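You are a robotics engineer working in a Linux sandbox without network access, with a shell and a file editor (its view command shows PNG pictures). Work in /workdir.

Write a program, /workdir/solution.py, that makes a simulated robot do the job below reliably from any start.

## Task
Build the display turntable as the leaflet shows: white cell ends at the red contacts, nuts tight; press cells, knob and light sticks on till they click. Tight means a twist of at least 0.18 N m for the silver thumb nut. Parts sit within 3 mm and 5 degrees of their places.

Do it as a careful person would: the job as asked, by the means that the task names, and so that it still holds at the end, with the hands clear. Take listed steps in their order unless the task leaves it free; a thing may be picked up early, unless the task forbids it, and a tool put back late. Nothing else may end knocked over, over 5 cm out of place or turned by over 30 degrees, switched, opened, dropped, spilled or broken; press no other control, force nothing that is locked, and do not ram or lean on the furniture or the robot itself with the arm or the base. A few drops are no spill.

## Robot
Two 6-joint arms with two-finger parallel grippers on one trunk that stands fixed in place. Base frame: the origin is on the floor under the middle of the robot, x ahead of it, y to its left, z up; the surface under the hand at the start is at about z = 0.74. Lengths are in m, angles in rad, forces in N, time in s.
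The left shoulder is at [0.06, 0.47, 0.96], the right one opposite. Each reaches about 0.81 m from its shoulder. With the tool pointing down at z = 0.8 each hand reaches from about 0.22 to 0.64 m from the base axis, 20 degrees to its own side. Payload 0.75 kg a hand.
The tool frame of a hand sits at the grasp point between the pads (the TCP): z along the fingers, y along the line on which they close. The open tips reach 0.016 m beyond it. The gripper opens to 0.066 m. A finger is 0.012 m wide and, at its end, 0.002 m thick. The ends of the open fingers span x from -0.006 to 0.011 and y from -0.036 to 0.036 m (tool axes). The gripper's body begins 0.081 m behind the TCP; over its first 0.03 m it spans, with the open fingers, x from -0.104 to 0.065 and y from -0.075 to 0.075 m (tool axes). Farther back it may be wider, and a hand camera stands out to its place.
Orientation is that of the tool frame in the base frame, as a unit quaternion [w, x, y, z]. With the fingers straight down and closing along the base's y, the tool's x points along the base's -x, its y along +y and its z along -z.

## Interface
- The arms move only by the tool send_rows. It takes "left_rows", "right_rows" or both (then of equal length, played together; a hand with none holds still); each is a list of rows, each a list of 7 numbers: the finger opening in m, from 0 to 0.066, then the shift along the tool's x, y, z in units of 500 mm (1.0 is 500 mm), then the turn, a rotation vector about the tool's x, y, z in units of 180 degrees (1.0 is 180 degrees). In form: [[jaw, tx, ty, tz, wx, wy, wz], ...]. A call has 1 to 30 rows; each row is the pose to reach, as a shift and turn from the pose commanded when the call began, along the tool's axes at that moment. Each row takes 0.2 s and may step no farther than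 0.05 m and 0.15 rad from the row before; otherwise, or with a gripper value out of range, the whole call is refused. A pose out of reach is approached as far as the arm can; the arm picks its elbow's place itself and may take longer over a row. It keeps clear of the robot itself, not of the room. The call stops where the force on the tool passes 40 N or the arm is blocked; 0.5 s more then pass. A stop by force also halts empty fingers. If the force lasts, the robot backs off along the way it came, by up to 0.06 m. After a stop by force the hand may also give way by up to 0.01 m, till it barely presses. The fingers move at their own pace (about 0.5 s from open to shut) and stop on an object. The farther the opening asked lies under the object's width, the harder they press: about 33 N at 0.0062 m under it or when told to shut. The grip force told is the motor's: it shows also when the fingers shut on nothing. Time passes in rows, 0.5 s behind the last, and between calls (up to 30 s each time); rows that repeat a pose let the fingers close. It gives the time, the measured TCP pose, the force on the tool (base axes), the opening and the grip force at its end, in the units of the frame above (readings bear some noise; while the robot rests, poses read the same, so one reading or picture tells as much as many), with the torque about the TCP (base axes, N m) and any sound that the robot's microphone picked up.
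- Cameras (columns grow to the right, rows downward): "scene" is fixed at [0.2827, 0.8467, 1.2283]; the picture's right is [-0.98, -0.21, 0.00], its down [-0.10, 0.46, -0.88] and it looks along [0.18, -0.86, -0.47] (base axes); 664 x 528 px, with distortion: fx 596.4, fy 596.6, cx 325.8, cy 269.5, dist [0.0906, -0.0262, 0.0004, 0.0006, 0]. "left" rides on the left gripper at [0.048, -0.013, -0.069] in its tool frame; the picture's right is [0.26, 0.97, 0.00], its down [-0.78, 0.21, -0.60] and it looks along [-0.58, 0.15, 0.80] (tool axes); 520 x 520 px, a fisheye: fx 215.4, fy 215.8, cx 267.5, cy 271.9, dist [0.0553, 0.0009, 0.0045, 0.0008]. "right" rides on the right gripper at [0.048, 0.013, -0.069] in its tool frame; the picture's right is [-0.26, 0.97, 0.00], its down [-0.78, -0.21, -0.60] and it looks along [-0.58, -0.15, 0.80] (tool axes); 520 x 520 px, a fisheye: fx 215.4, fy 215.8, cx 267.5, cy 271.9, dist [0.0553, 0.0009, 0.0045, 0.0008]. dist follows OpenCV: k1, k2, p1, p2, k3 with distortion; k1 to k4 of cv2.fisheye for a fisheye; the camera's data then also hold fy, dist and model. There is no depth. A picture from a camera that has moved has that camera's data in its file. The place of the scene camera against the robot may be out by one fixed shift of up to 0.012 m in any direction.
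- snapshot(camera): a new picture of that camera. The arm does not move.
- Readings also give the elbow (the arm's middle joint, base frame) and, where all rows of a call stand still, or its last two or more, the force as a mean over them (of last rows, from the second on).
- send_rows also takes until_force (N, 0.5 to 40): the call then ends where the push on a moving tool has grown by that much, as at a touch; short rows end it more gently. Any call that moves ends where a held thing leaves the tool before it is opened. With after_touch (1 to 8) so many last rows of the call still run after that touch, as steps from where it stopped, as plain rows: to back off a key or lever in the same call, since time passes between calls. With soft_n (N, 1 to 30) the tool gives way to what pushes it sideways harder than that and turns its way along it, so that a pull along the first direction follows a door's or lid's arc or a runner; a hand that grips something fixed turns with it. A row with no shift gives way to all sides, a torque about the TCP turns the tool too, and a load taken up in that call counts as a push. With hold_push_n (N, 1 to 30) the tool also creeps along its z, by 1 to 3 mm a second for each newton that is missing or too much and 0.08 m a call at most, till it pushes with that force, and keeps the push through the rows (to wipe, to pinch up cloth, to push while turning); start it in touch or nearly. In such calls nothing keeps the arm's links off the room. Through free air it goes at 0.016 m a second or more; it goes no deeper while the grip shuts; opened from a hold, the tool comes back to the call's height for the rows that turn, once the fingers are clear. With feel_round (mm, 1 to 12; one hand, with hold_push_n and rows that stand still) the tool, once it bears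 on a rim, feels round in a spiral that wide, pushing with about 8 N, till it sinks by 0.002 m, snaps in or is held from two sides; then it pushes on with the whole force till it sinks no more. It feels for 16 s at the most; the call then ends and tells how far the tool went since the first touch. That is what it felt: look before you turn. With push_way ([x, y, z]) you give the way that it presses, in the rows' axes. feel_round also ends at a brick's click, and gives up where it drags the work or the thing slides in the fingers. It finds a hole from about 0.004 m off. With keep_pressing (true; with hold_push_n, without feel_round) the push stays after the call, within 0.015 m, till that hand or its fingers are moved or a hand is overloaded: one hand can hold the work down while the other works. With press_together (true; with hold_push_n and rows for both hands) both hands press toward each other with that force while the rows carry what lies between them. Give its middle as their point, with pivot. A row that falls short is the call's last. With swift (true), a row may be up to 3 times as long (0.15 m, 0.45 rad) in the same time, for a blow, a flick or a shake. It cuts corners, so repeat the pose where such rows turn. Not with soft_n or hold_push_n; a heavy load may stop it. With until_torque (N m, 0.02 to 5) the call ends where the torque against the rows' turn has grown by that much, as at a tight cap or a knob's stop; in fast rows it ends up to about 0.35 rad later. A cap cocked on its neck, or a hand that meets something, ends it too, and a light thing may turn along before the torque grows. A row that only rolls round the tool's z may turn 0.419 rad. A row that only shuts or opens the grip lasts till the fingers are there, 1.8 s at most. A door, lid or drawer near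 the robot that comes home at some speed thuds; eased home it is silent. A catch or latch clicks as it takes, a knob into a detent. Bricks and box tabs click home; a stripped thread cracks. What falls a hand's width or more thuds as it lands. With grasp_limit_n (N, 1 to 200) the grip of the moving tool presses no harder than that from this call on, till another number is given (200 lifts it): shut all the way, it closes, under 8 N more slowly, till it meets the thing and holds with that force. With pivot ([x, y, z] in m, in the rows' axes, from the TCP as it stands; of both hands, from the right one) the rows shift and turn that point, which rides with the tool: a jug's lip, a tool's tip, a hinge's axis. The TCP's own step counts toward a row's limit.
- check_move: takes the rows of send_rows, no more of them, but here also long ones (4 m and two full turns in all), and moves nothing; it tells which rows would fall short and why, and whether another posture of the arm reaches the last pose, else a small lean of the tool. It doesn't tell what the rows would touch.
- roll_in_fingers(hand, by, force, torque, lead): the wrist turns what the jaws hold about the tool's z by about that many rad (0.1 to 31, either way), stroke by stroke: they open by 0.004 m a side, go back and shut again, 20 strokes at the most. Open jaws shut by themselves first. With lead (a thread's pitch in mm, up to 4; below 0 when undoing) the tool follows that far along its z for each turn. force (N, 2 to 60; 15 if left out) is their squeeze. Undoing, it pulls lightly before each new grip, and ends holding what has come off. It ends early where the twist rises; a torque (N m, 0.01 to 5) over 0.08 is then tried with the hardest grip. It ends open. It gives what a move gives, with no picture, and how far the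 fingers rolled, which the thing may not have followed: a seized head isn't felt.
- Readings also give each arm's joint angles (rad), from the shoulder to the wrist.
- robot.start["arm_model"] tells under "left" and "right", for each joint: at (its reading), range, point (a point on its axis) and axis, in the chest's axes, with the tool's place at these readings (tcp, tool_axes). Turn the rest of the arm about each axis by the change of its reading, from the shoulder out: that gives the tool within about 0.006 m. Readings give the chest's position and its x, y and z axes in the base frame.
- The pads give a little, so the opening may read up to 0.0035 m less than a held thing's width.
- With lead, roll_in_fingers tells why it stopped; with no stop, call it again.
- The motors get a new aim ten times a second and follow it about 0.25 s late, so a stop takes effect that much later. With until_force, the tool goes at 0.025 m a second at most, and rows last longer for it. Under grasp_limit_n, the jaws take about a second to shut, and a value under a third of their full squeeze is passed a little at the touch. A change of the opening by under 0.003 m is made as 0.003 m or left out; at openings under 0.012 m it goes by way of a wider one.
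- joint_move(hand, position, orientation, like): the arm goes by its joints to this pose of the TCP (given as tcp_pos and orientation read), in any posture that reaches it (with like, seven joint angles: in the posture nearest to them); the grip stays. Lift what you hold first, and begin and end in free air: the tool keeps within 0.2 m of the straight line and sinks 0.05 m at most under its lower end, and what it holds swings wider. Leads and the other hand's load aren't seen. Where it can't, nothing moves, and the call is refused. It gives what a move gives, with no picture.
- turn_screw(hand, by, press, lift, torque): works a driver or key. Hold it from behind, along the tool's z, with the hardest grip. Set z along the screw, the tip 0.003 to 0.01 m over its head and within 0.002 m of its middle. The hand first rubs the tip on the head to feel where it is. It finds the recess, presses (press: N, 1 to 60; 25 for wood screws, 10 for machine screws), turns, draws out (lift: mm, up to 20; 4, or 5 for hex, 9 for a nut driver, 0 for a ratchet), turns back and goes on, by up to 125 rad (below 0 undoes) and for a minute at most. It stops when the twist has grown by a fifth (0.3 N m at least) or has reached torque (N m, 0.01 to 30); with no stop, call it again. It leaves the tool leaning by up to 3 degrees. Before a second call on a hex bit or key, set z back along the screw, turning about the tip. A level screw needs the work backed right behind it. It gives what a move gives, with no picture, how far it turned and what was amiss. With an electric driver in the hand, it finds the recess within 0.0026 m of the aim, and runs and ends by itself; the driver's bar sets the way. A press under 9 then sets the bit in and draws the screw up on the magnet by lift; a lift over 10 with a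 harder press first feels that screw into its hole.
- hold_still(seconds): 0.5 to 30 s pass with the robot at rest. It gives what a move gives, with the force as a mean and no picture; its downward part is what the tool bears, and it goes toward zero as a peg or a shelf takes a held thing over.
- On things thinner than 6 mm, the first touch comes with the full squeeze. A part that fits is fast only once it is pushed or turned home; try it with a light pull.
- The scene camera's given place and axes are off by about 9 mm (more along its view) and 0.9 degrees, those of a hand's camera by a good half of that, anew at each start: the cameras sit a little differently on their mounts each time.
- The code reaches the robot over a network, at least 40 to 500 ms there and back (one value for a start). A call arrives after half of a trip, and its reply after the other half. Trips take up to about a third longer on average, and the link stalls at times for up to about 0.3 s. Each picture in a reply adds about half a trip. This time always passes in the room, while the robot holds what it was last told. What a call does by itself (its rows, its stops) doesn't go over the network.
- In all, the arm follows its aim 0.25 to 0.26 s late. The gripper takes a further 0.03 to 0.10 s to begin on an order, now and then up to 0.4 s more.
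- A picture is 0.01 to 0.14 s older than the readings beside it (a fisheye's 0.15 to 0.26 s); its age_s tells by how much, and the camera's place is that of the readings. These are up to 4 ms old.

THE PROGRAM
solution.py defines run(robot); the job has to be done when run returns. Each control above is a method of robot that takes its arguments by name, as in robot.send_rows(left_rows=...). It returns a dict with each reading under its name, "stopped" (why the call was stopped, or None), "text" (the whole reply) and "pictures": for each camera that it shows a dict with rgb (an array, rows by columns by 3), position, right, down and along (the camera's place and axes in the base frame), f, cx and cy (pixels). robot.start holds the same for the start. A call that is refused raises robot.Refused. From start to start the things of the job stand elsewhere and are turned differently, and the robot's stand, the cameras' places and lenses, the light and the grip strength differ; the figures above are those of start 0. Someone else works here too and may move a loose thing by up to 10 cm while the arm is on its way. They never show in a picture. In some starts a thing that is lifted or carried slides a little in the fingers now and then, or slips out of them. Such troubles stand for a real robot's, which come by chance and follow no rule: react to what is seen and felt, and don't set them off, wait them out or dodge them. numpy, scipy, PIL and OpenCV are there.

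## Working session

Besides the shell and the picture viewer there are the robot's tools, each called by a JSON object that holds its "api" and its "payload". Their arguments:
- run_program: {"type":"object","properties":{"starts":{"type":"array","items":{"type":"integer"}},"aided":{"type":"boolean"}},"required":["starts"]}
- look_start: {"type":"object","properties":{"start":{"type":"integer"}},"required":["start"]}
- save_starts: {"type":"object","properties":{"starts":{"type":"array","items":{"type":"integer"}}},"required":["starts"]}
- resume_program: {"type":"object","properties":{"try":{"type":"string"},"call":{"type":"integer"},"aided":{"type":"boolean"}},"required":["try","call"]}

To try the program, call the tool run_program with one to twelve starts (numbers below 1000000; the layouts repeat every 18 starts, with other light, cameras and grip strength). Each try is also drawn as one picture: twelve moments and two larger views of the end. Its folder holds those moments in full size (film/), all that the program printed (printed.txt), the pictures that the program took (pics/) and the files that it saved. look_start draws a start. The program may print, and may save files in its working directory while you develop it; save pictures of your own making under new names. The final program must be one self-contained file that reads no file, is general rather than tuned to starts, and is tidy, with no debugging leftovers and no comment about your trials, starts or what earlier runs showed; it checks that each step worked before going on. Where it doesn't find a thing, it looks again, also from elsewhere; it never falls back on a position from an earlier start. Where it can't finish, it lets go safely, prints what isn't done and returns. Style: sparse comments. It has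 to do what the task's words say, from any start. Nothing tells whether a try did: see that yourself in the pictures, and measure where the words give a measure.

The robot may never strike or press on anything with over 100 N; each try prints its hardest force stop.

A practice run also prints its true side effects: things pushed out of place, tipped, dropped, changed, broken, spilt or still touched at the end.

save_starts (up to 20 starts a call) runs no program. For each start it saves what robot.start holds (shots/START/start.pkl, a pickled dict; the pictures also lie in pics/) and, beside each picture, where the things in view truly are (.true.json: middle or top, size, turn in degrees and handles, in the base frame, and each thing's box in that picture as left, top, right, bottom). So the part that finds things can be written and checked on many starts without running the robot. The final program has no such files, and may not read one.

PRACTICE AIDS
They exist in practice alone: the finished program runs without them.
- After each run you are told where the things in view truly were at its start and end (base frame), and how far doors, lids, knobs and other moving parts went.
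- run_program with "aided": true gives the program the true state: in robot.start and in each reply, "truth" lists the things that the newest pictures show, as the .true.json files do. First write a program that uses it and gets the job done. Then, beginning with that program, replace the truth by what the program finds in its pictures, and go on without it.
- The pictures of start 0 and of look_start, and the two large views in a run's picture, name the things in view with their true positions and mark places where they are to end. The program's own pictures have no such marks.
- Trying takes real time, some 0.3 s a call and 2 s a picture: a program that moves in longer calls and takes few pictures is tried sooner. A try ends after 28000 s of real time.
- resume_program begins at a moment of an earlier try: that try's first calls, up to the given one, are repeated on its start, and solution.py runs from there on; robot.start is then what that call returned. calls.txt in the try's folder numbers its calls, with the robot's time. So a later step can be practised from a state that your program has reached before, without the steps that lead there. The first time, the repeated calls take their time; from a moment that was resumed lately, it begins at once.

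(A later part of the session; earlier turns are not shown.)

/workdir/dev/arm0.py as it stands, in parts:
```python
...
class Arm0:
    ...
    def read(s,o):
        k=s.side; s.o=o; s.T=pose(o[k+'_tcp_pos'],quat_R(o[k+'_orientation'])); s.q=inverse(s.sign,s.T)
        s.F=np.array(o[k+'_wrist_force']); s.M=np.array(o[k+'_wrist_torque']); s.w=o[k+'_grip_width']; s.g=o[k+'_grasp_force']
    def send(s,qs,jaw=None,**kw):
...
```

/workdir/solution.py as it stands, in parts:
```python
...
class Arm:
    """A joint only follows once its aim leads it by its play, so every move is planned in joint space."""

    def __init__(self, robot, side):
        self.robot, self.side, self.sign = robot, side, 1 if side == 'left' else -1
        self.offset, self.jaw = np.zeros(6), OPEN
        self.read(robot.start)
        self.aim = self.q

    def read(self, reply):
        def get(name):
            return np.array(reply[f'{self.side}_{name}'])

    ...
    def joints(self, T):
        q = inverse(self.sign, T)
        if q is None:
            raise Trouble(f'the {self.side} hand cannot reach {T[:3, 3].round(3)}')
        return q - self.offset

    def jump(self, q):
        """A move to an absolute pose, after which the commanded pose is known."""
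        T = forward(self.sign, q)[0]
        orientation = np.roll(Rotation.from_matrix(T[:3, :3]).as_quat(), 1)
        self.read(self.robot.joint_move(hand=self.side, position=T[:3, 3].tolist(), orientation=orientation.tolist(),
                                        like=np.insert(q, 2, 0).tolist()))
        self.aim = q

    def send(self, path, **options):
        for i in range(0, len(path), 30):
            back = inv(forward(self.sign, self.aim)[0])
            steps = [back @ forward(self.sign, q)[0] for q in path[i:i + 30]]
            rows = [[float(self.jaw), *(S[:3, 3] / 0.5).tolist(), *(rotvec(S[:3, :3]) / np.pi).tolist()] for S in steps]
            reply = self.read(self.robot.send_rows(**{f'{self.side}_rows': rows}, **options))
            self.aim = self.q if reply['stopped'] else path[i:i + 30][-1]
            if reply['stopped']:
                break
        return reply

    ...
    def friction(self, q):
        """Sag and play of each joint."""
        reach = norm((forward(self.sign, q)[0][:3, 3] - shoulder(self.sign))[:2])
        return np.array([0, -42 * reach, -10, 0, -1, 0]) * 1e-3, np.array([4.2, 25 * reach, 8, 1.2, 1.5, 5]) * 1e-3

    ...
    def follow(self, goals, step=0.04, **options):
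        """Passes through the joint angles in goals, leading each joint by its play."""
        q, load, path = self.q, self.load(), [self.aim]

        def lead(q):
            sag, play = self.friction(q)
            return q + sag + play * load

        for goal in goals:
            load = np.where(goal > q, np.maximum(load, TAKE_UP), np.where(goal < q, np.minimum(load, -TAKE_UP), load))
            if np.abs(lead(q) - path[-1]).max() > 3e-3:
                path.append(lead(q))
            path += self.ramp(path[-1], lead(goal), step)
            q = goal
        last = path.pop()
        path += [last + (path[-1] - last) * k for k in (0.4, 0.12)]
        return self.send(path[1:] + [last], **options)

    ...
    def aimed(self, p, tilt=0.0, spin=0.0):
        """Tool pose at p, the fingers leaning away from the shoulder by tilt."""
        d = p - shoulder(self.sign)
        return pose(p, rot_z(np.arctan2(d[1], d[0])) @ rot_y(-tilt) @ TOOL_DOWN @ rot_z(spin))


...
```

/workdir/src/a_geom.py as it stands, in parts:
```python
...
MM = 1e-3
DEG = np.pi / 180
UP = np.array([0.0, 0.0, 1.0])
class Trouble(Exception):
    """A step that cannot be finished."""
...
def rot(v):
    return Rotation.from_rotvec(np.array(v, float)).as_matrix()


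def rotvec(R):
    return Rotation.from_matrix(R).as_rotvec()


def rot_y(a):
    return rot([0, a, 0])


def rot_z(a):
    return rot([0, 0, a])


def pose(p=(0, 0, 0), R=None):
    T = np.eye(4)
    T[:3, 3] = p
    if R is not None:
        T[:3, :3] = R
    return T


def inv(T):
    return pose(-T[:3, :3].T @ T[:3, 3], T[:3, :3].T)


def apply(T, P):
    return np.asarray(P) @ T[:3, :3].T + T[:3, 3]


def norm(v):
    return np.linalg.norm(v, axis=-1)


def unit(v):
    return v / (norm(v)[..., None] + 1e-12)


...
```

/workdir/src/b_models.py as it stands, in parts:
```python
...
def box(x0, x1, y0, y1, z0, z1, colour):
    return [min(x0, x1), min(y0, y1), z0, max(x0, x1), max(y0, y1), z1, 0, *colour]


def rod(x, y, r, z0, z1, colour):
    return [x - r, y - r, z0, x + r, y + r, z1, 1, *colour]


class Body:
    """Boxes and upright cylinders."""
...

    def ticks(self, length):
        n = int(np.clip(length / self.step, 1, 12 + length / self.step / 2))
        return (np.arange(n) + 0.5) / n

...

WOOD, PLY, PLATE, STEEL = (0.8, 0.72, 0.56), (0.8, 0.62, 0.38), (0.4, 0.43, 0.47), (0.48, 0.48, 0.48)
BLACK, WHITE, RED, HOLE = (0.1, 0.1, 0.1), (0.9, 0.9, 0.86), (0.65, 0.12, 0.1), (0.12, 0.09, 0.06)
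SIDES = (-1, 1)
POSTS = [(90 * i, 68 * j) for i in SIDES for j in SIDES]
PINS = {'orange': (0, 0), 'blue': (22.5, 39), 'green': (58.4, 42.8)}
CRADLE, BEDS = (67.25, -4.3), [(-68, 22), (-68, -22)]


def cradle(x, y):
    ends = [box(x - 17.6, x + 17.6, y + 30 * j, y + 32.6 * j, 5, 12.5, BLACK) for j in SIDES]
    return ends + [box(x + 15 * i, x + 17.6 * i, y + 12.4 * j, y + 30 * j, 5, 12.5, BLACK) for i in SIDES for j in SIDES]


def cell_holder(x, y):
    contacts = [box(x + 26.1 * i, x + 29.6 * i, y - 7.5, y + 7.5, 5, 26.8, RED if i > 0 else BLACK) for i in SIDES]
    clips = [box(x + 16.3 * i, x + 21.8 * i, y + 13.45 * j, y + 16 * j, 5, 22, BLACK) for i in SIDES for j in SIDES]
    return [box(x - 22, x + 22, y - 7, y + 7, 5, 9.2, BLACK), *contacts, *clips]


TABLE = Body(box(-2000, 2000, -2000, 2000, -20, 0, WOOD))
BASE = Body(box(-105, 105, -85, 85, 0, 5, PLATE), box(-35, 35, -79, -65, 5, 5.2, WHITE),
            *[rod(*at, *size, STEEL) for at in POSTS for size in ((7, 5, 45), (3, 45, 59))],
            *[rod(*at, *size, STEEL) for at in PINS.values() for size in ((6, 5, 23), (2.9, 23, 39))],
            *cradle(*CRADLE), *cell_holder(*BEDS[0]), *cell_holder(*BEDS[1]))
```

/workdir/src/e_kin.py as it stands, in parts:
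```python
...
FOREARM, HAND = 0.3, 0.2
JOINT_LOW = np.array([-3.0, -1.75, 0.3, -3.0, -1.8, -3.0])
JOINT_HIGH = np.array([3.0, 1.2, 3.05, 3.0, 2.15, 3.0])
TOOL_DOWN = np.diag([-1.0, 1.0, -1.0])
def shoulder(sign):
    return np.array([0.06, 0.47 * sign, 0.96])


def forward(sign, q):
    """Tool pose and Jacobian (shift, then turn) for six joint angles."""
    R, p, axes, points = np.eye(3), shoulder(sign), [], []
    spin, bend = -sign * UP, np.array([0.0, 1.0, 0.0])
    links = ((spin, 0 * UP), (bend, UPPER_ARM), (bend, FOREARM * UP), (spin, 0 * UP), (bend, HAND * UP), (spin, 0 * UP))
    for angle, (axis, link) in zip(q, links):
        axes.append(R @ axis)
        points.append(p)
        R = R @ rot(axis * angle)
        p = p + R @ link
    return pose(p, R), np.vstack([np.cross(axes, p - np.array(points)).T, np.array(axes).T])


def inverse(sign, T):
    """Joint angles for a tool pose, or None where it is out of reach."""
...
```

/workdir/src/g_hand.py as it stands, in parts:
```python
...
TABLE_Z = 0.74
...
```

```bash
cd /workdir
python - <<'E'
s=open('/workdir/src/b_models.py').read()
s=s.replace('''    def ticks(self, length):''','''    def distance(self, points):
        """Roughly how far the nearest of the points is from the body."""
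        offset, half = points[:, None] - (self.lo + self.hi) / 2, (self.hi - self.lo) / 2
        gap = np.abs(offset) - half
        flat = np.where(self.round, norm(offset[..., :2]) - half[:, 0], gap[..., :2].max(-1))
        return np.maximum(flat, gap[..., 2]).min()

    def ticks(self, length):''')
a=s.index("WOOD, PLY")
s=s[:a]+'''WOOD, PLY, PLATE, STEEL = (0.8, 0.72, 0.56), (0.8, 0.62, 0.38), (0.4, 0.43, 0.47), (0.48, 0.48, 0.48)
BLACK, WHITE, RED, HOLE = (0.1, 0.1, 0.1), (0.9, 0.9, 0.86), (0.65, 0.12, 0.1), (0.12, 0.09, 0.06)
YELLOW, TEAL, BLUE, GREEN = (0.8, 0.65, 0.12), (0.1, 0.45, 0.42), (0.15, 0.3, 0.7), (0.2, 0.55, 0.25)
ORANGE, CREAM, SILVER = (0.9, 0.45, 0.14), (0.8, 0.77, 0.62), (0.65, 0.64, 0.6)
GREY, SLATE = (0.42, 0.43, 0.45), (0.25, 0.35, 0.48)

SIDES = (-1, 1)
POSTS = [(90 * i, 68 * j) for i in SIDES for j in SIDES]
PINS = {'orange': (0, 0), 'blue': (22.5, 39), 'green': (58.4, 42.8)}
CRADLE, BEDS = (67.25, -4.3), [(-68, 22), (-68, -22)]
POCKETS, PEGS, SHAFT, SLOT = [(44, 0), (0, 44), (-44, 0), (0, -44)], [(-88, 0), (88, 0)], (40, -70), (0, 74.5)


def frame(x, y, a, b, wall, z0, z1):
    return [piece for k in SIDES for piece in (box(x + k * a, x + k * (a + wall), y - b - wall, y + b + wall, z0, z1, BLACK),
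                                               box(x - a, x + a, y + k * b, y + k * (b + wall), z0, z1, BLACK))]


def cradle(x, y):
    ends = [box(x - 17.6, x + 17.6, y + 30 * j, y + 32.6 * j, 5, 12.5, BLACK) for j in SIDES]
    return ends + [box(x + 15 * i, x + 17.6 * i, y + 12.4 * j, y + 30 * j, 5, 12.5, BLACK) for i in SIDES for j in SIDES]


def cell_holder(x, y):
    contacts = [box(x + 26.1 * i, x + 29.6 * i, y - 7.5, y + 7.5, 5, 26.8, RED if i > 0 else BLACK) for i in SIDES]
    clips = [box(x + 16.3 * i, x + 21.8 * i, y + 13.45 * j, y + 16 * j, 5, 22, BLACK) for i in SIDES for j in SIDES]
    return [box(x - 22, x + 22, y - 7, y + 7, 5, 9.2, BLACK), *contacts, *clips]


def idler(radius, colour):
    return Body(rod(0, 0, radius, 0, 7, colour), rod(0, 0, 7.9, 7, 19.8, colour), rod(0, 0, 3.25, 19.8, 19.85, BLACK), step=2)


TABLE = Body(box(-2000, 2000, -2000, 2000, -20, 0, WOOD))
BASE = Body(box(-105, 105, -85, 85, 0, 5, PLATE), box(-35, 35, -79, -65, 5, 5.2, WHITE),
            *[rod(*at, *size, STEEL) for at in POSTS for size in ((6.9, 5, 45), (2.85, 45, 59))],
            *[rod(*at, *size, STEEL) for at in PINS.values() for size in ((5.9, 5, 23), (2.85, 23, 39))],
            *cradle(*CRADLE), *cell_holder(*BEDS[0]), *cell_holder(*BEDS[1]))
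DECK = Body(box(-105, 105, -85, 85, 0, 5, PLY), rod(0, 0, 14.9, 5, 15.7, BLACK), *frame(*SLOT, 56.2, 2.7, 2.85, 5, 14.5),
            *[rod(*at, 3.6, 5, 5.05, HOLE) for at in POSTS],
            *[piece for x, y in POCKETS for piece in frame(x, y, *((8.7, 7.45) if x else (7.45, 8.7)), 2.85, 5, 9.5)],
            *[rod(*at, *size) for at in PEGS for size in ((8.8, 5, 8.1, BLACK), (3.55, 8.1, 15.3, STEEL))],
            rod(*SHAFT, 7, 5, 7.8, STEEL), rod(*SHAFT, 2.6, 7.8, 17.6, STEEL))
MOTOR = Body(box(-29, 29, -13.9, 13.9, 0, 15, YELLOW), box(-24.4, 2.3, -10.3, 10.3, 15, 15.1, WHITE),
             rod(20.5, 0, 7.9, 15, 24.8, WHITE), step=2)
CELL = Body(rod(0, 0, 12.5, -24.7, 10.5, TEAL), rod(0, 0, 13.1, 10.5, 24.2, WHITE), shade=0.9, step=2)
ORANGE_GEAR = Body(rod(0, 0, 30.1, 0, 7, ORANGE), rod(0, 0, 7.9, 7, 45, ORANGE), step=2)
BLUE_GEAR, GREEN_GEAR = idler(15.4, BLUE), idler(21.4, GREEN)
NUT = Body(rod(0, 0, 12.2, 15.8, 16, SILVER), rod(0, 0, 3, 16, 16.05, BLACK), step=2)
WHEEL = Body(rod(0, 0, 6.85, -7.6, 7.6, RED), shade=1, step=1.5)
KNOB = Body(rod(0, 0, 9.95, 0, 15.8, BLACK), step=2)
PLATTER = Body(rod(0, 0, 62.8, 0, 6, WHITE), rod(0, 0, 21.7, 6, 23.7, WHITE), rod(0, 0, 19.6, 23.7, 24, BLACK))
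STICK = Body(rod(0, 0, 8, 0, 20.6, BLACK), rod(0, 0, 8, 20.6, 59.8, CREAM), rod(0, 0, 8.2, 59.8, 62.7, BLACK), shade=0.8, step=2)
BACKDROP = Body(box(-54.9, 54.9, -1.95, 1.95, 0, 99.7, GREEN))
'''
open('/workdir/src/b_models.py','w').write(s)
E
cat > src/f_arm.py <<'E'


# ---------------------------------------------------------------- arm control

OPEN = 0.066
STIFFNESS = np.array([120.0, 260, 200, 125, 125, 10])
HAIR = np.array([2.5, 3, 3, 0.5, 0.5, 3]) * 1e-3
WINDUP = np.array([4, 5, 5, 6, 7, 12]) * 1e-3


class Arm:
    """A joint only follows once its aim leads it by its play, so every move is planned in joint space."""

    def __init__(self, robot, side):
        self.robot, self.side, self.sign = robot, side, 1 if side == 'left' else -1
        self.offset, self.jaw, self.heard = np.zeros(6), OPEN, ''
        self.read(robot.start)
        self.aim = self.q

    def read(self, reply):
        def get(name):
            return np.array(reply[f'{self.side}_{name}'])

        q = get('joint angles')[[0, 1, 3, 4, 5, 6]]
        T, J = forward(self.sign, q)
        R = Rotation.from_quat(np.roll(get('orientation'), -1)).as_matrix()
        weight = np.repeat([15, 0.7], 3)
        J, miss = J * weight[:, None], np.r_[get('tcp_pos') - T[:3, 3], rotvec(R @ T[:3, :3].T)] * weight
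        self.q = q + np.linalg.solve(J.T @ J + np.eye(6), J.T @ miss)
        self.width, self.force, self.torque = float(get('grip_width')), get('wrist_force'), get('wrist_torque')
        self.heard += reply.get('text', '')
        return reply

    @property
    def tool(self):
        return forward(self.sign, self.q + self.offset)[0]

    def joints(self, T):
        q = inverse(self.sign, T)
        if q is None or q[2] < JOINT_LOW[2]:
            raise Trouble(f'the {self.side} hand cannot reach {T[:3, 3].round(3)}')
        return q - self.offset

    def aimed(self, p, tilt=0.0, spin=0.0):
        """Tool pose at p, the fingers leaning away from the shoulder by tilt."""
        d = p - shoulder(self.sign)
        return pose(p, rot_z(np.arctan2(d[1], d[0])) @ rot_y(-tilt) @ TOOL_DOWN @ rot_z(spin))

    def jump(self, q):
        """A move to an absolute pose, after which the commanded pose is known."""
        T = forward(self.sign, q)[0]
        orientation = np.roll(Rotation.from_matrix(T[:3, :3]).as_quat(), 1)
        self.read(self.robot.joint_move(hand=self.side, position=T[:3, 3].tolist(), orientation=orientation.tolist(),
                                        like=np.insert(q, 2, 0).tolist()))
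        self.aim = q

    def send(self, aims, **options):
        for i in range(0, len(aims), 30):
            back = inv(forward(self.sign, self.aim)[0])
            steps = [back @ forward(self.sign, q)[0] for q in aims[i:i + 30]]
            rows = [[float(self.jaw), *(S[:3, 3] / 0.5).tolist(), *(rotvec(S[:3, :3]) / np.pi).tolist()] for S in steps]
            reply = self.read(self.robot.send_rows(**{f'{self.side}_rows': rows}, **options))
            self.aim = self.q if reply['stopped'] else aims[i:i + 30][-1]
            if reply['stopped']:
                return False
        return True

    def set_jaw(self, jaw, **options):
        self.jaw = min(jaw, OPEN)
        self.send([self.aim] * 2, **options)

    def ramp(self, a, b, step):
        d = forward(self.sign, (a + b) / 2)[1] @ (b - a)
        n = int(max(norm(d[:3]) / step, norm(d[3:]) / 0.12, np.abs(b - a).max() / 0.12)) + 1
        return list(np.linspace(a, b, n + 1)[1:])

    def friction(self, q):
        """Sag and play of each joint."""
        reach = norm((forward(self.sign, q)[0][:3, 3] - shoulder(self.sign))[:2])
        return np.array([0, -42 * reach, -10, 0, -1, 0]) * 1e-3, np.array([4.2, 25 * reach, 8, 1.2, 1.5, 5]) * 1e-3

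    def load(self):
        """Where each aim stands within its joint's play (-1 to 1, a little more against an obstacle)."""
        sag, play = self.friction(self.q)
        return np.clip(self.aim - self.q - sag, -play - WINDUP, play + WINDUP) / play

    def follow(self, goals, step=0.04):
        """Passes through the joint angles in goals, leading each joint by its play."""
        q, load, aims = self.q, self.load(), [self.aim]

        def lead(angles):
            sag, play = self.friction(angles)
            return angles + sag + play * load

        for goal in goals:
            load = np.where(goal > q, np.maximum(load, 0.8), np.where(goal < q, np.minimum(load, -0.8), load))
            if np.abs(lead(q) - aims[-1]).max() > 4e-3:
                aims += self.ramp(aims[-1], lead(q), 0.04)
            aims += self.ramp(aims[-1], lead(goal), step)
            q = goal
        return self.send(aims[1:])

    def path(self, a, b):
        turn, shift = rotvec(b[:3, :3] @ a[:3, :3].T), b[:3, 3] - a[:3, 3]
        shares = np.linspace(0, 1, int(norm(shift) / 0.015) + 2)[1:]
        return [self.joints(pose(a[:3, 3] + t * shift, rot(t * turn) @ a[:3, :3])) for t in shares]

    def line(self, T, step=0.015):
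        return self.follow(self.path(self.tool, T), step)

    def nudge(self, T, step=0.004):
        """A short move that leaves alone the joints which would have to turn back by a hair."""
        move = self.joints(T) - self.q
        idle = (np.abs(move) < HAIR) & (self.load() * np.sign(move) < 0.6)
        J = forward(self.sign, self.q)[1] * np.array([1, 1, 0.2, 0.02, 0.02, 0.05])[:, None]
        free = J[:, ~idle]
        move[~idle] += np.linalg.solve(free.T @ free + 1e-4 * np.eye(free.shape[1]), free.T @ J[:, idle] @ move[idle])
        return self.follow([self.q + np.where(idle, 0, move)], step)

    def miss(self, T):
        return self.tool[:3, 3] - T[:3, 3]

    def settle(self, T, tolerance, tries=4):
        for _ in range(tries):
            miss = self.miss(T)
            if norm(miss[:2]) < tolerance and abs(miss[2]) < 2.5 * tolerance:
                break
            self.nudge(T)

    def bearing(self, force):
        """The aim that presses straight down with this force."""
        sag, play = self.friction(self.q)
        J = forward(self.sign, self.q)[1]
        return self.q + sag + play * np.array([0, 1, 1, 0, 0, 0]) - force * J[2] / STIFFNESS

    def bear(self, force):
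        return self.send(self.ramp(self.aim, self.bearing(force), 0.008) + [self.bearing(force)])

    def relax(self):
        self.send(self.ramp(self.aim, self.q + self.friction(self.q)[0], 0.04))

    def raised(self, T, height):
        """T lifted to this height, and drawn toward the shoulder as far as it takes to reach it."""
        T = pose([*T[:2, 3], max(T[2, 3], height)], T[:3, :3])
        inward = unit((shoulder(self.sign) - T[:3, 3]) * [1, 1, 0])
        while norm(T[:3, 3] - HAND * T[:3, 2] - shoulder(self.sign)) > 0.598:
            T[:3, 3] += 0.002 * inward
        return T

    def travel(self, T, height):
        here, there = self.raised(self.tool, height), self.raised(T, height)
        goals = [self.joints(here)] * int(here[2, 3] > self.tool[2, 3] + 0.004) + [self.joints(there)]
        return self.follow(goals + [self.joints(T)] * int(there[2, 3] > T[2, 3] + 0.002))
E
cat > src/h_parts.py <<'E'


# ---------------------------------------------------------------- parts and grips

PINCH = np.array([2, 0, 10]) * MM
FINGER_RINGS = [(16, -3, 9, 2.5), (11, -5, 10, 5), (6, -7, 11, 7), (0, -9, 12, 9), (-7, -12, 13, 12), (-14, -14, 15, 15),
                (-22, -17, 17, 19), (-32, -21, 19, 28), (-44, -25, 22, 39), (-58, -28, 23, 39)]
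PALM = [(x, y, -81) for x in np.linspace(-104, 65, 14) for y in np.linspace(-75, 75, 11)]
PALM += [(x, y, -62) for x in (40, 52, 64) for y in (-26, -13, 0, 13, 26)]
LYING = pose(R=rot_y(np.pi / 2))


def gripper_points(jaw):
    fingers = [(x, side * (jaw / MM / 2 + y), z) for z, x0, x1, thick in FINGER_RINGS
               for x in np.linspace(x0, x1, 3 if z > -10 else 5) for y in (thick / 3, thick) for side in SIDES]
    return np.array(fingers + PALM) * MM


def grip(x, y, floor, heading=0, tilt=0):
    """Tool pose that pinches at (x, y) with the fingertips at the height floor (mm, degrees)."""
    R = rot_z(heading * DEG) @ rot_y(-tilt * DEG) @ TOOL_DOWN
    drop = 6 * np.cos(tilt * DEG) + 6 * abs(np.sin(tilt * DEG))
    return pose(np.array([x, y, floor + drop]) * MM - R @ PINCH, R)


def turns(*degrees):
    return [pose(R=rot_z(a * DEG)) for a in degrees]


def lifted(T, height):
    return pose(T[:3, 3] + height * UP, T[:3, :3])


class Part:
    """A kind of part: its grips are (tool pose, width), its twins the turns that leave it unchanged."""

    def __init__(self, name, side, body, width, grips, twins, entry, click=False):
        self.name, self.side, self.body, self.width = name, side, body, width * MM
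        self.grips, self.twins, self.entry, self.click = grips, twins, entry * MM, click


ROUND, TILTS = turns(*range(0, 360, 15)), (0, 4, 8, 12, 16, 20, 24, 28, 32, 36)
BOTH_WAYS = [(heading, tilt) for heading in (0, 180) for tilt in (0, 6, 12, 18, 24, -6, -12)]


def upright(floor, tilts=TILTS):
    return [grip(0, 0, floor, 0, tilt) for tilt in tilts]


def lying(floor, heading, ways=BOTH_WAYS):
    return [inv(LYING) @ grip(0, 0, floor, heading + way, tilt) for way, tilt in ways]


PARTS = {
    'motor': Part('motor', 'right', MOTOR, 28, [grip(-2, 0, 3.5, *way) for way in BOTH_WAYS], turns(0), 7.5),
    'cell': Part('cell', 'right', CELL, 25, lying(-6, 0), turns(0, -8, 8, -16, 16), 17.6, True),
    'orange': Part('orange gear', 'right', ORANGE_GEAR, 16, upright(24), ROUND, 16),
    'blue': Part('blue gear', 'right', BLUE_GEAR, 16, upright(9), ROUND, 16),
    'green': Part('green gear', 'right', GREEN_GEAR, 16, upright(9), ROUND, 16),
    'deck': Part('deck', 'left', DECK, 30, [grip(0, 0, 6.5, h, t) for h in range(0, 360, 15) for t in (0, 6, 12)], turns(0), 25),
    'nut': Part('thumb nut', 'left', NUT, 25, upright(5, [0]), ROUND, 9),
    'wheel': Part('wheel', 'left', WHEEL, 16, lying(-1, 90), turns(0, -8, 8, -16, 16), 4.5),
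    'knob': Part('knob', 'right', KNOB, 20, upright(3), ROUND, 9.8, True),
    'platter': Part('platter', 'right', PLATTER, 43, upright(8.5), ROUND, 6.5),
    'stick': Part('light stick', 'left', STICK, 16, upright(40), ROUND, 7.2, True),
    'backdrop': Part('backdrop', 'left', BACKDROP, 4, [grip(x, 0, 85, *way) for x in (0, -25, 25) for way in BOTH_WAYS],
                     turns(0, 180), 9.5),
}


def strain(hand, T, rise):
    """How awkward it is for the arm to stand at T and to rise from there; infinite if it cannot."""
    low, high = inverse(hand.sign, T), inverse(hand.sign, lifted(T, rise))
    if low is None or high is None or min(low[2], high[2]) < 0.4:
        return np.inf
    if np.any(low < JOINT_LOW + 0.12) or np.any(low > JOINT_HIGH - 0.12):
        return np.inf
    lean = np.arccos(-T[2, 2])
    return (lean / 0.4) ** 2 + (low[5] / 2.8) ** 2 + (max(0.95 - min(low[2], high[2]), 0) / 0.35) ** 2


def crowding(T, points, scene):
    points = apply(T, points)
    room = min([points[:, 2].min() - TABLE_Z] + [body.distance(apply(inv(at), points)) for body, at in scene
                                                 if norm(at[:3, 3] - T[:3, 3]) < 0.26])
    return np.inf if room < 0.5 * MM else (max(6 * MM - room, 0) / (3 * MM)) ** 2


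def best_twin(hand, part, T, hold, scene, rise, jaw):
    """Cost and pose of the twin of T that the hand takes best with this hold."""
    points, best = gripper_points(jaw), (np.inf, None)
    options = [(strain(hand, T @ twin @ hold, rise), T @ twin) for twin in part.twins]
    for cost, twin in sorted(options, key=lambda option: option[0]):
        if cost < best[0]:
            cost += crowding(twin @ hold, points, scene)
            best = min(best, (cost, twin), key=lambda option: option[0])
    return best
E
cat > src/j_job.py <<'E'


# ---------------------------------------------------------------- the job

CRUISE = 0.885
DECK_SEAT = pose([0, 0, 45 * MM])


def seat(x, y, z, yaw=0.0, lay=np.eye(4)):
    return pose(np.array([x, y, z]) * MM, rot_z(yaw)) @ lay


STEPS = [('motor', seat(*CRADLE, 5, np.pi / 2)), *[('cell', seat(*at, 22, 0, LYING)) for at in BEDS],
         *[(gear, seat(*at, 23)) for gear, at in PINS.items()], ('deck', DECK_SEAT),
         *[('nut', seat(*at, 50)) for at in POSTS],
         *[('wheel', seat(x, y, 57, np.arctan2(y, x), LYING)) for x, y in POCKETS],
         ('knob', seat(*SHAFT, 52.8)), ('platter', seat(0, 0, 64)), *[('stick', seat(*at, 53.1)) for at in PEGS],
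         ('backdrop', seat(*SLOT, 50))]
E
cp src/j_job.py dev/j_old.py
```

```text
(no output)
```

```bash
cd /workdir && ls -la src dev && wc -l src/*
```

```text
dev:
total 15612
drwxr-xr-x 2 agent agent    4096 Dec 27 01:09 .
drwxr-xr-x 8 agent agent    4096 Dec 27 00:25 ..
-rw-r--r-- 1 agent agent    1727 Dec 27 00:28 arm0.py
-rw-r--r-- 1 agent agent    2031 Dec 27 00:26 ba.py
-rw-r--r-- 1 agent agent    1109 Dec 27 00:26 ba_base.py
-rw-r--r-- 1 agent agent    1200 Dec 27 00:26 ba_deck.py
-rw-r--r-- 1 agent agent    2862 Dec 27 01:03 ba_parts.py
-rw-r--r-- 1 agent agent    1117 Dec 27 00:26 base_g.pkl
-rw-r--r-- 1 agent agent    1092 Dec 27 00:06 cam.py
-rw-r--r-- 1 agent agent     755 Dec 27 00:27 deck_g.pkl
-rw-r--r-- 1 agent agent     812 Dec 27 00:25 env.py
-rw-r--r-- 1 agent agent    3641 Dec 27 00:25 finger_fit.py
-rw-r--r-- 1 agent agent    6311 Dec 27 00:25 fingers.pkl
-rw-r--r-- 1 agent agent    1730 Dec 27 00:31 ident.py
-rw-r--r-- 1 agent agent     711 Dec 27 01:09 j_old.py
-rw-r--r-- 1 agent agent     936 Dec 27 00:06 kin.py
-rw-r--r-- 1 agent agent    2637 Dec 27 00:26 kit0.py
-rw-r--r-- 1 agent agent 1678905 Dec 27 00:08 leaf1.png
-rw-r--r-- 1 agent agent 1662733 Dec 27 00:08 leaf2.png
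-rw-r--r-- 1 agent agent    2178 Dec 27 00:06 lib0.py
-rw-r--r-- 1 agent agent 1770219 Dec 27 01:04 m1.png
-rw-r--r-- 1 agent agent 1977922 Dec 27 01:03 m2.png
-rwxr-xr-x 1 agent agent     113 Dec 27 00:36 mk.sh
-rw-r--r-- 1 agent agent     689 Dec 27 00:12 mont.py
-rw-r--r-- 1 agent agent   19505 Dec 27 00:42 obs009.pkl
-rw-r--r-- 1 agent agent    2068 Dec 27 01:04 parts0.py
-rw-r--r-- 1 agent agent 2908287 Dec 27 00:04 scenes0.png
-rw-r--r-- 1 agent agent 2874502 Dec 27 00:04 scenes1.png
-rw-r--r-- 1 agent agent 2965922 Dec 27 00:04 scenes2.png
-rw-r--r-- 1 agent agent     977 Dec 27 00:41 t1.py
-rw-r--r-- 1 agent agent    1122 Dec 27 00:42 t2.py
-rw-r--r-- 1 agent agent    1241 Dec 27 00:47 t3.py
-rw-r--r-- 1 agent agent     841 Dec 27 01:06 t4.py
-rw-r--r-- 1 agent agent     480 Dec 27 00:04 truths.py
-rw-r--r-- 1 agent agent    2710 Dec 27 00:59 x1.py

src:
total 64
drwxr-xr-x 2 agent agent 4096 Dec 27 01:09 .
drwxr-xr-x 8 agent agent 4096 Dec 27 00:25 ..
-rw-r--r-- 1 agent agent 1649 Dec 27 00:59 a_geom.py
-rw-r--r-- 1 agent agent 7656 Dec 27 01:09 b_models.py
-rw-r--r-- 1 agent agent 9034 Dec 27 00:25 c_vision.py
-rw-r--r-- 1 agent agent 2236 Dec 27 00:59 d_hand.py
-rw-r--r-- 1 agent agent 1729 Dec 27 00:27 e_kin.py
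-rw-r--r-- 1 agent agent 6845 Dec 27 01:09 f_arm.py
-rw-r--r-- 1 agent agent 2679 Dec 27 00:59 g_hand.py
-rw-r--r-- 1 agent agent 4618 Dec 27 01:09 h_parts.py
-rw-r--r-- 1 agent agent  711 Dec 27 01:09 j_job.py
   80 src/a_geom.py
  141 src/b_models.py
  186 src/c_vision.py
   44 src/d_hand.py
   40 src/e_kin.py
  153 src/f_arm.py
   67 src/g_hand.py
   97 src/h_parts.py
   18 src/j_job.py
  826 total
```

```bash
cd /workdir && cat src/a_geom.py src/b_models.py
```

```text
import cv2
import numpy as np
from scipy.optimize import least_squares
from scipy.spatial import ConvexHull
from scipy.spatial.transform import Rotation

MM = 1e-3
DEG = np.pi / 180
UP = np.array([0.0, 0.0, 1.0])


class Trouble(Exception):
    """A step that cannot be finished."""


# ---------------------------------------------------------------- geometry

def rot(v):
    return Rotation.from_rotvec(np.array(v, float)).as_matrix()


def rotvec(R):
    return Rotation.from_matrix(R).as_rotvec()


def rot_y(a):
    return rot([0, a, 0])


def rot_z(a):
    return rot([0, 0, a])


def pose(p=(0, 0, 0), R=None):
    T = np.eye(4)
    T[:3, 3] = p
    if R is not None:
        T[:3, :3] = R
    return T


def inv(T):
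    return pose(-T[:3, :3].T @ T[:3, 3], T[:3, :3].T)


def apply(T, P):
    return np.asarray(P) @ T[:3, :3].T + T[:3, 3]


def norm(v):
    return np.linalg.norm(v, axis=-1)


def unit(v):
    return v / (norm(v)[..., None] + 1e-12)


def wrap(a, period=2 * np.pi):
    return (a + period / 2) % period - period / 2


def yaw_of(T):
    return np.arctan2(T[1, 0], T[0, 0])


def lean_of(T):
    return np.arccos(np.clip(T[2, 2], -1, 1))


def freedom(T, shift, turn):
    """Twists (6 x 6) of one standard deviation along and about the axes of frame T."""
    R, p = T[:3, :3], T[:3, 3]
    turns = R * (np.ones(3) * turn)
    return np.block([[R * (np.ones(3) * shift), np.cross(p, turns.T).T], [np.zeros((3, 3)), turns]])


def twisted(twist, T):
    """Frame T moved by a small twist, turning about its own origin."""
    p = T[:3, 3]
    return pose(p + twist[:3] + np.cross(twist[3:], p), rot(twist[3:]) @ T[:3, :3])


# ---------------------------------------------------------------- the kit (mm)

FLOOR = np.array([0.3, 0.28, 0.26])


def box(x0, x1, y0, y1, z0, z1, colour):
    return [min(x0, x1), min(y0, y1), z0, max(x0, x1), max(y0, y1), z1, 0, *colour]


def rod(x, y, r, z0, z1, colour):
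    return [x - r, y - r, z0, x + r, y + r, z1, 1, *colour]


class Body:
    """Boxes and upright cylinders."""

    def __init__(self, *pieces, shade=0.55, step=3.0):
        a = np.array(pieces, float)
        self.lo, self.hi, self.round, self.colour = a[:, :3] * MM, a[:, 3:6] * MM, a[:, 6] > 0, a[:, 7:]
        self.shade, self.step, self.marks = shade, step * MM, None

    def cast(self, origin, rays):
        """Distance and colour of what each ray hits."""
        rays = np.where(np.abs(rays) < 1e-9, 1e-9, rays).astype(np.float32)
        lo, hi = (self.lo - origin).astype(np.float32), (self.hi - origin).astype(np.float32)
        near, far = [], []
        for k in range(3):
            a, b = lo[:, k] / rays[:, [k]], hi[:, k] / rays[:, [k]]
            near.append(np.minimum(a, b))
            far.append(np.maximum(a, b))
        enter, leave = np.maximum(near[0], near[1]), np.minimum(far[0], far[1])
        middle, radius = (lo + hi)[self.round, :2] / 2, (hi - lo)[self.round, 0] / 2
        flat = (rays[:, :2] ** 2).sum(1, keepdims=True)
        t = rays[:, :2] @ middle.T / flat
        half = t * t - ((middle ** 2).sum(1) - radius ** 2) / flat
        half = np.where(half > 0, np.sqrt(np.abs(half)), -1)
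        enter[:, self.round], leave[:, self.round] = t - half, t + half
        first = np.maximum(enter, near[2])
        first[(first > np.minimum(leave, far[2])) | (first < 0)] = 9
        hit = np.arange(len(rays)), first.argmin(1)
        return first[hit], self.colour[hit[1]] * np.where(near[2][hit] > enter[hit], 1, self.shade)[:, None]

    def distance(self, points):
        """Roughly how far the nearest of the points is from the body."""
        offset, half = points[:, None] - (self.lo + self.hi) / 2, (self.hi - self.lo) / 2
        gap = np.abs(offset) - half
        flat = np.where(self.round, norm(offset[..., :2]) - half[:, 0], gap[..., :2].max(-1))
        return np.maximum(flat, gap[..., 2]).min()

    def ticks(self, length):
        n = int(np.clip(length / self.step, 1, 12 + length / self.step / 2))
        return (np.arange(n) + 0.5) / n

    def fixed_marks(self):
        marks = []
        for i, size in enumerate(self.hi - self.lo):
            levels = (0, 1) if size[2] > 0.5 * MM else (1,)
            if self.round[i]:
                for a in self.ticks(max(np.pi * size[0], 14 * self.step)) * 2 * np.pi:
                    c, s = np.cos(a), np.sin(a)
                    marks += [[i, 0.5 + c / 2, 0.5 + s / 2, z, -s, c, 0] for z in levels]
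                continue
            for t in self.ticks(size[0]):
                marks += [[i, t, y, z, 1, 0, 0] for y in (0, 1) for z in levels]
            for t in self.ticks(size[1]):
                marks += [[i, x, t, z, 0, 1, 0] for x in (0, 1) for z in levels]
            for t in self.ticks(size[2]) if size[2] > 4 * MM else ():
                marks += [[i, x, y, t, 0, 0, 1] for x in (0, 1) for y in (0, 1)]
        return marks

    def outline(self, eye):
        """Points and tangents of all edges, and of the cylinders' silhouettes as seen from eye."""
        if self.marks is None:
            self.marks = np.array(self.fixed_marks())
        size, marks = self.hi - self.lo, [self.marks]
        for i in np.flatnonzero(self.round & (size[:, 2] > 2 * MM)):
            to_eye = (eye - self.lo[i] - size[i] / 2)[:2]
            spread = np.arccos(min(size[i, 0] / 2 / norm(to_eye), 1))
            for a in np.arctan2(to_eye[1], to_eye[0]) + np.array([-spread, spread]):
                marks.append([[i, 0.5 + np.cos(a) / 2, 0.5 + np.sin(a) / 2, t, 0, 0, 1] for t in self.ticks(size[i, 2])])
        marks = np.vstack(marks)
        i = marks[:, 0].astype(int)
        return self.lo[i] + size[i] * marks[:, 1:4], marks[:, 4:], marks


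WOOD, PLY, PLATE, STEEL = (0.8, 0.72, 0.56), (0.8, 0.62, 0.38), (0.4, 0.43, 0.47), (0.48, 0.48, 0.48)
BLACK, WHITE, RED, HOLE = (0.1, 0.1, 0.1), (0.9, 0.9, 0.86), (0.65, 0.12, 0.1), (0.12, 0.09, 0.06)
YELLOW, TEAL, BLUE, GREEN = (0.8, 0.65, 0.12), (0.1, 0.45, 0.42), (0.15, 0.3, 0.7), (0.2, 0.55, 0.25)
ORANGE, CREAM, SILVER = (0.9, 0.45, 0.14), (0.8, 0.77, 0.62), (0.65, 0.64, 0.6)
GREY, SLATE = (0.42, 0.43, 0.45), (0.25, 0.35, 0.48)

SIDES = (-1, 1)
POSTS = [(90 * i, 68 * j) for i in SIDES for j in SIDES]
PINS = {'orange': (0, 0), 'blue': (22.5, 39), 'green': (58.4, 42.8)}
CRADLE, BEDS = (67.25, -4.3), [(-68, 22), (-68, -22)]
POCKETS, PEGS, SHAFT, SLOT = [(44, 0), (0, 44), (-44, 0), (0, -44)], [(-88, 0), (88, 0)], (40, -70), (0, 74.5)


def frame(x, y, a, b, wall, z0, z1):
    return [piece for k in SIDES for piece in (box(x + k * a, x + k * (a + wall), y - b - wall, y + b + wall, z0, z1, BLACK),
                                               box(x - a, x + a, y + k * b, y + k * (b + wall), z0, z1, BLACK))]


def cradle(x, y):
    ends = [box(x - 17.6, x + 17.6, y + 30 * j, y + 32.6 * j, 5, 12.5, BLACK) for j in SIDES]
    return ends + [box(x + 15 * i, x + 17.6 * i, y + 12.4 * j, y + 30 * j, 5, 12.5, BLACK) for i in SIDES for j in SIDES]


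def cell_holder(x, y):
    contacts = [box(x + 26.1 * i, x + 29.6 * i, y - 7.5, y + 7.5, 5, 26.8, RED if i > 0 else BLACK) for i in SIDES]
    clips = [box(x + 16.3 * i, x + 21.8 * i, y + 13.45 * j, y + 16 * j, 5, 22, BLACK) for i in SIDES for j in SIDES]
    return [box(x - 22, x + 22, y - 7, y + 7, 5, 9.2, BLACK), *contacts, *clips]


def idler(radius, colour):
    return Body(rod(0, 0, radius, 0, 7, colour), rod(0, 0, 7.9, 7, 19.8, colour), rod(0, 0, 3.25, 19.8, 19.85, BLACK), step=2)


TABLE = Body(box(-2000, 2000, -2000, 2000, -20, 0, WOOD))
BASE = Body(box(-105, 105, -85, 85, 0, 5, PLATE), box(-35, 35, -79, -65, 5, 5.2, WHITE),
            *[rod(*at, *size, STEEL) for at in POSTS for size in ((6.9, 5, 45), (2.85, 45, 59))],
            *[rod(*at, *size, STEEL) for at in PINS.values() for size in ((5.9, 5, 23), (2.85, 23, 39))],
            *cradle(*CRADLE), *cell_holder(*BEDS[0]), *cell_holder(*BEDS[1]))
DECK = Body(box(-105, 105, -85, 85, 0, 5, PLY), rod(0, 0, 14.9, 5, 15.7, BLACK), *frame(*SLOT, 56.2, 2.7, 2.85, 5, 14.5),
            *[rod(*at, 3.6, 5, 5.05, HOLE) for at in POSTS],
            *[piece for x, y in POCKETS for piece in frame(x, y, *((8.7, 7.45) if x else (7.45, 8.7)), 2.85, 5, 9.5)],
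            *[rod(*at, *size) for at in PEGS for size in ((8.8, 5, 8.1, BLACK), (3.55, 8.1, 15.3, STEEL))],
            rod(*SHAFT, 7, 5, 7.8, STEEL), rod(*SHAFT, 2.6, 7.8, 17.6, STEEL))
MOTOR = Body(box(-29, 29, -13.9, 13.9, 0, 15, YELLOW), box(-24.4, 2.3, -10.3, 10.3, 15, 15.1, WHITE),
             rod(20.5, 0, 7.9, 15, 24.8, WHITE), step=2)
CELL = Body(rod(0, 0, 12.5, -24.7, 10.5, TEAL), rod(0, 0, 13.1, 10.5, 24.2, WHITE), shade=0.9, step=2)
ORANGE_GEAR = Body(rod(0, 0, 30.1, 0, 7, ORANGE), rod(0, 0, 7.9, 7, 45, ORANGE), step=2)
BLUE_GEAR, GREEN_GEAR = idler(15.4, BLUE), idler(21.4, GREEN)
NUT = Body(rod(0, 0, 12.2, 15.8, 16, SILVER), rod(0, 0, 3, 16, 16.05, BLACK), step=2)
WHEEL = Body(rod(0, 0, 6.85, -7.6, 7.6, RED), shade=1, step=1.5)
KNOB = Body(rod(0, 0, 9.95, 0, 15.8, BLACK), step=2)
PLATTER = Body(rod(0, 0, 62.8, 0, 6, WHITE), rod(0, 0, 21.7, 6, 23.7, WHITE), rod(0, 0, 19.6, 23.7, 24, BLACK))
STICK = Body(rod(0, 0, 8, 0, 20.6, BLACK), rod(0, 0, 8, 20.6, 59.8, CREAM), rod(0, 0, 8.2, 59.8, 62.7, BLACK), shade=0.8, step=2)
BACKDROP = Body(box(-54.9, 54.9, -1.95, 1.95, 0, 99.7, GREEN))
```

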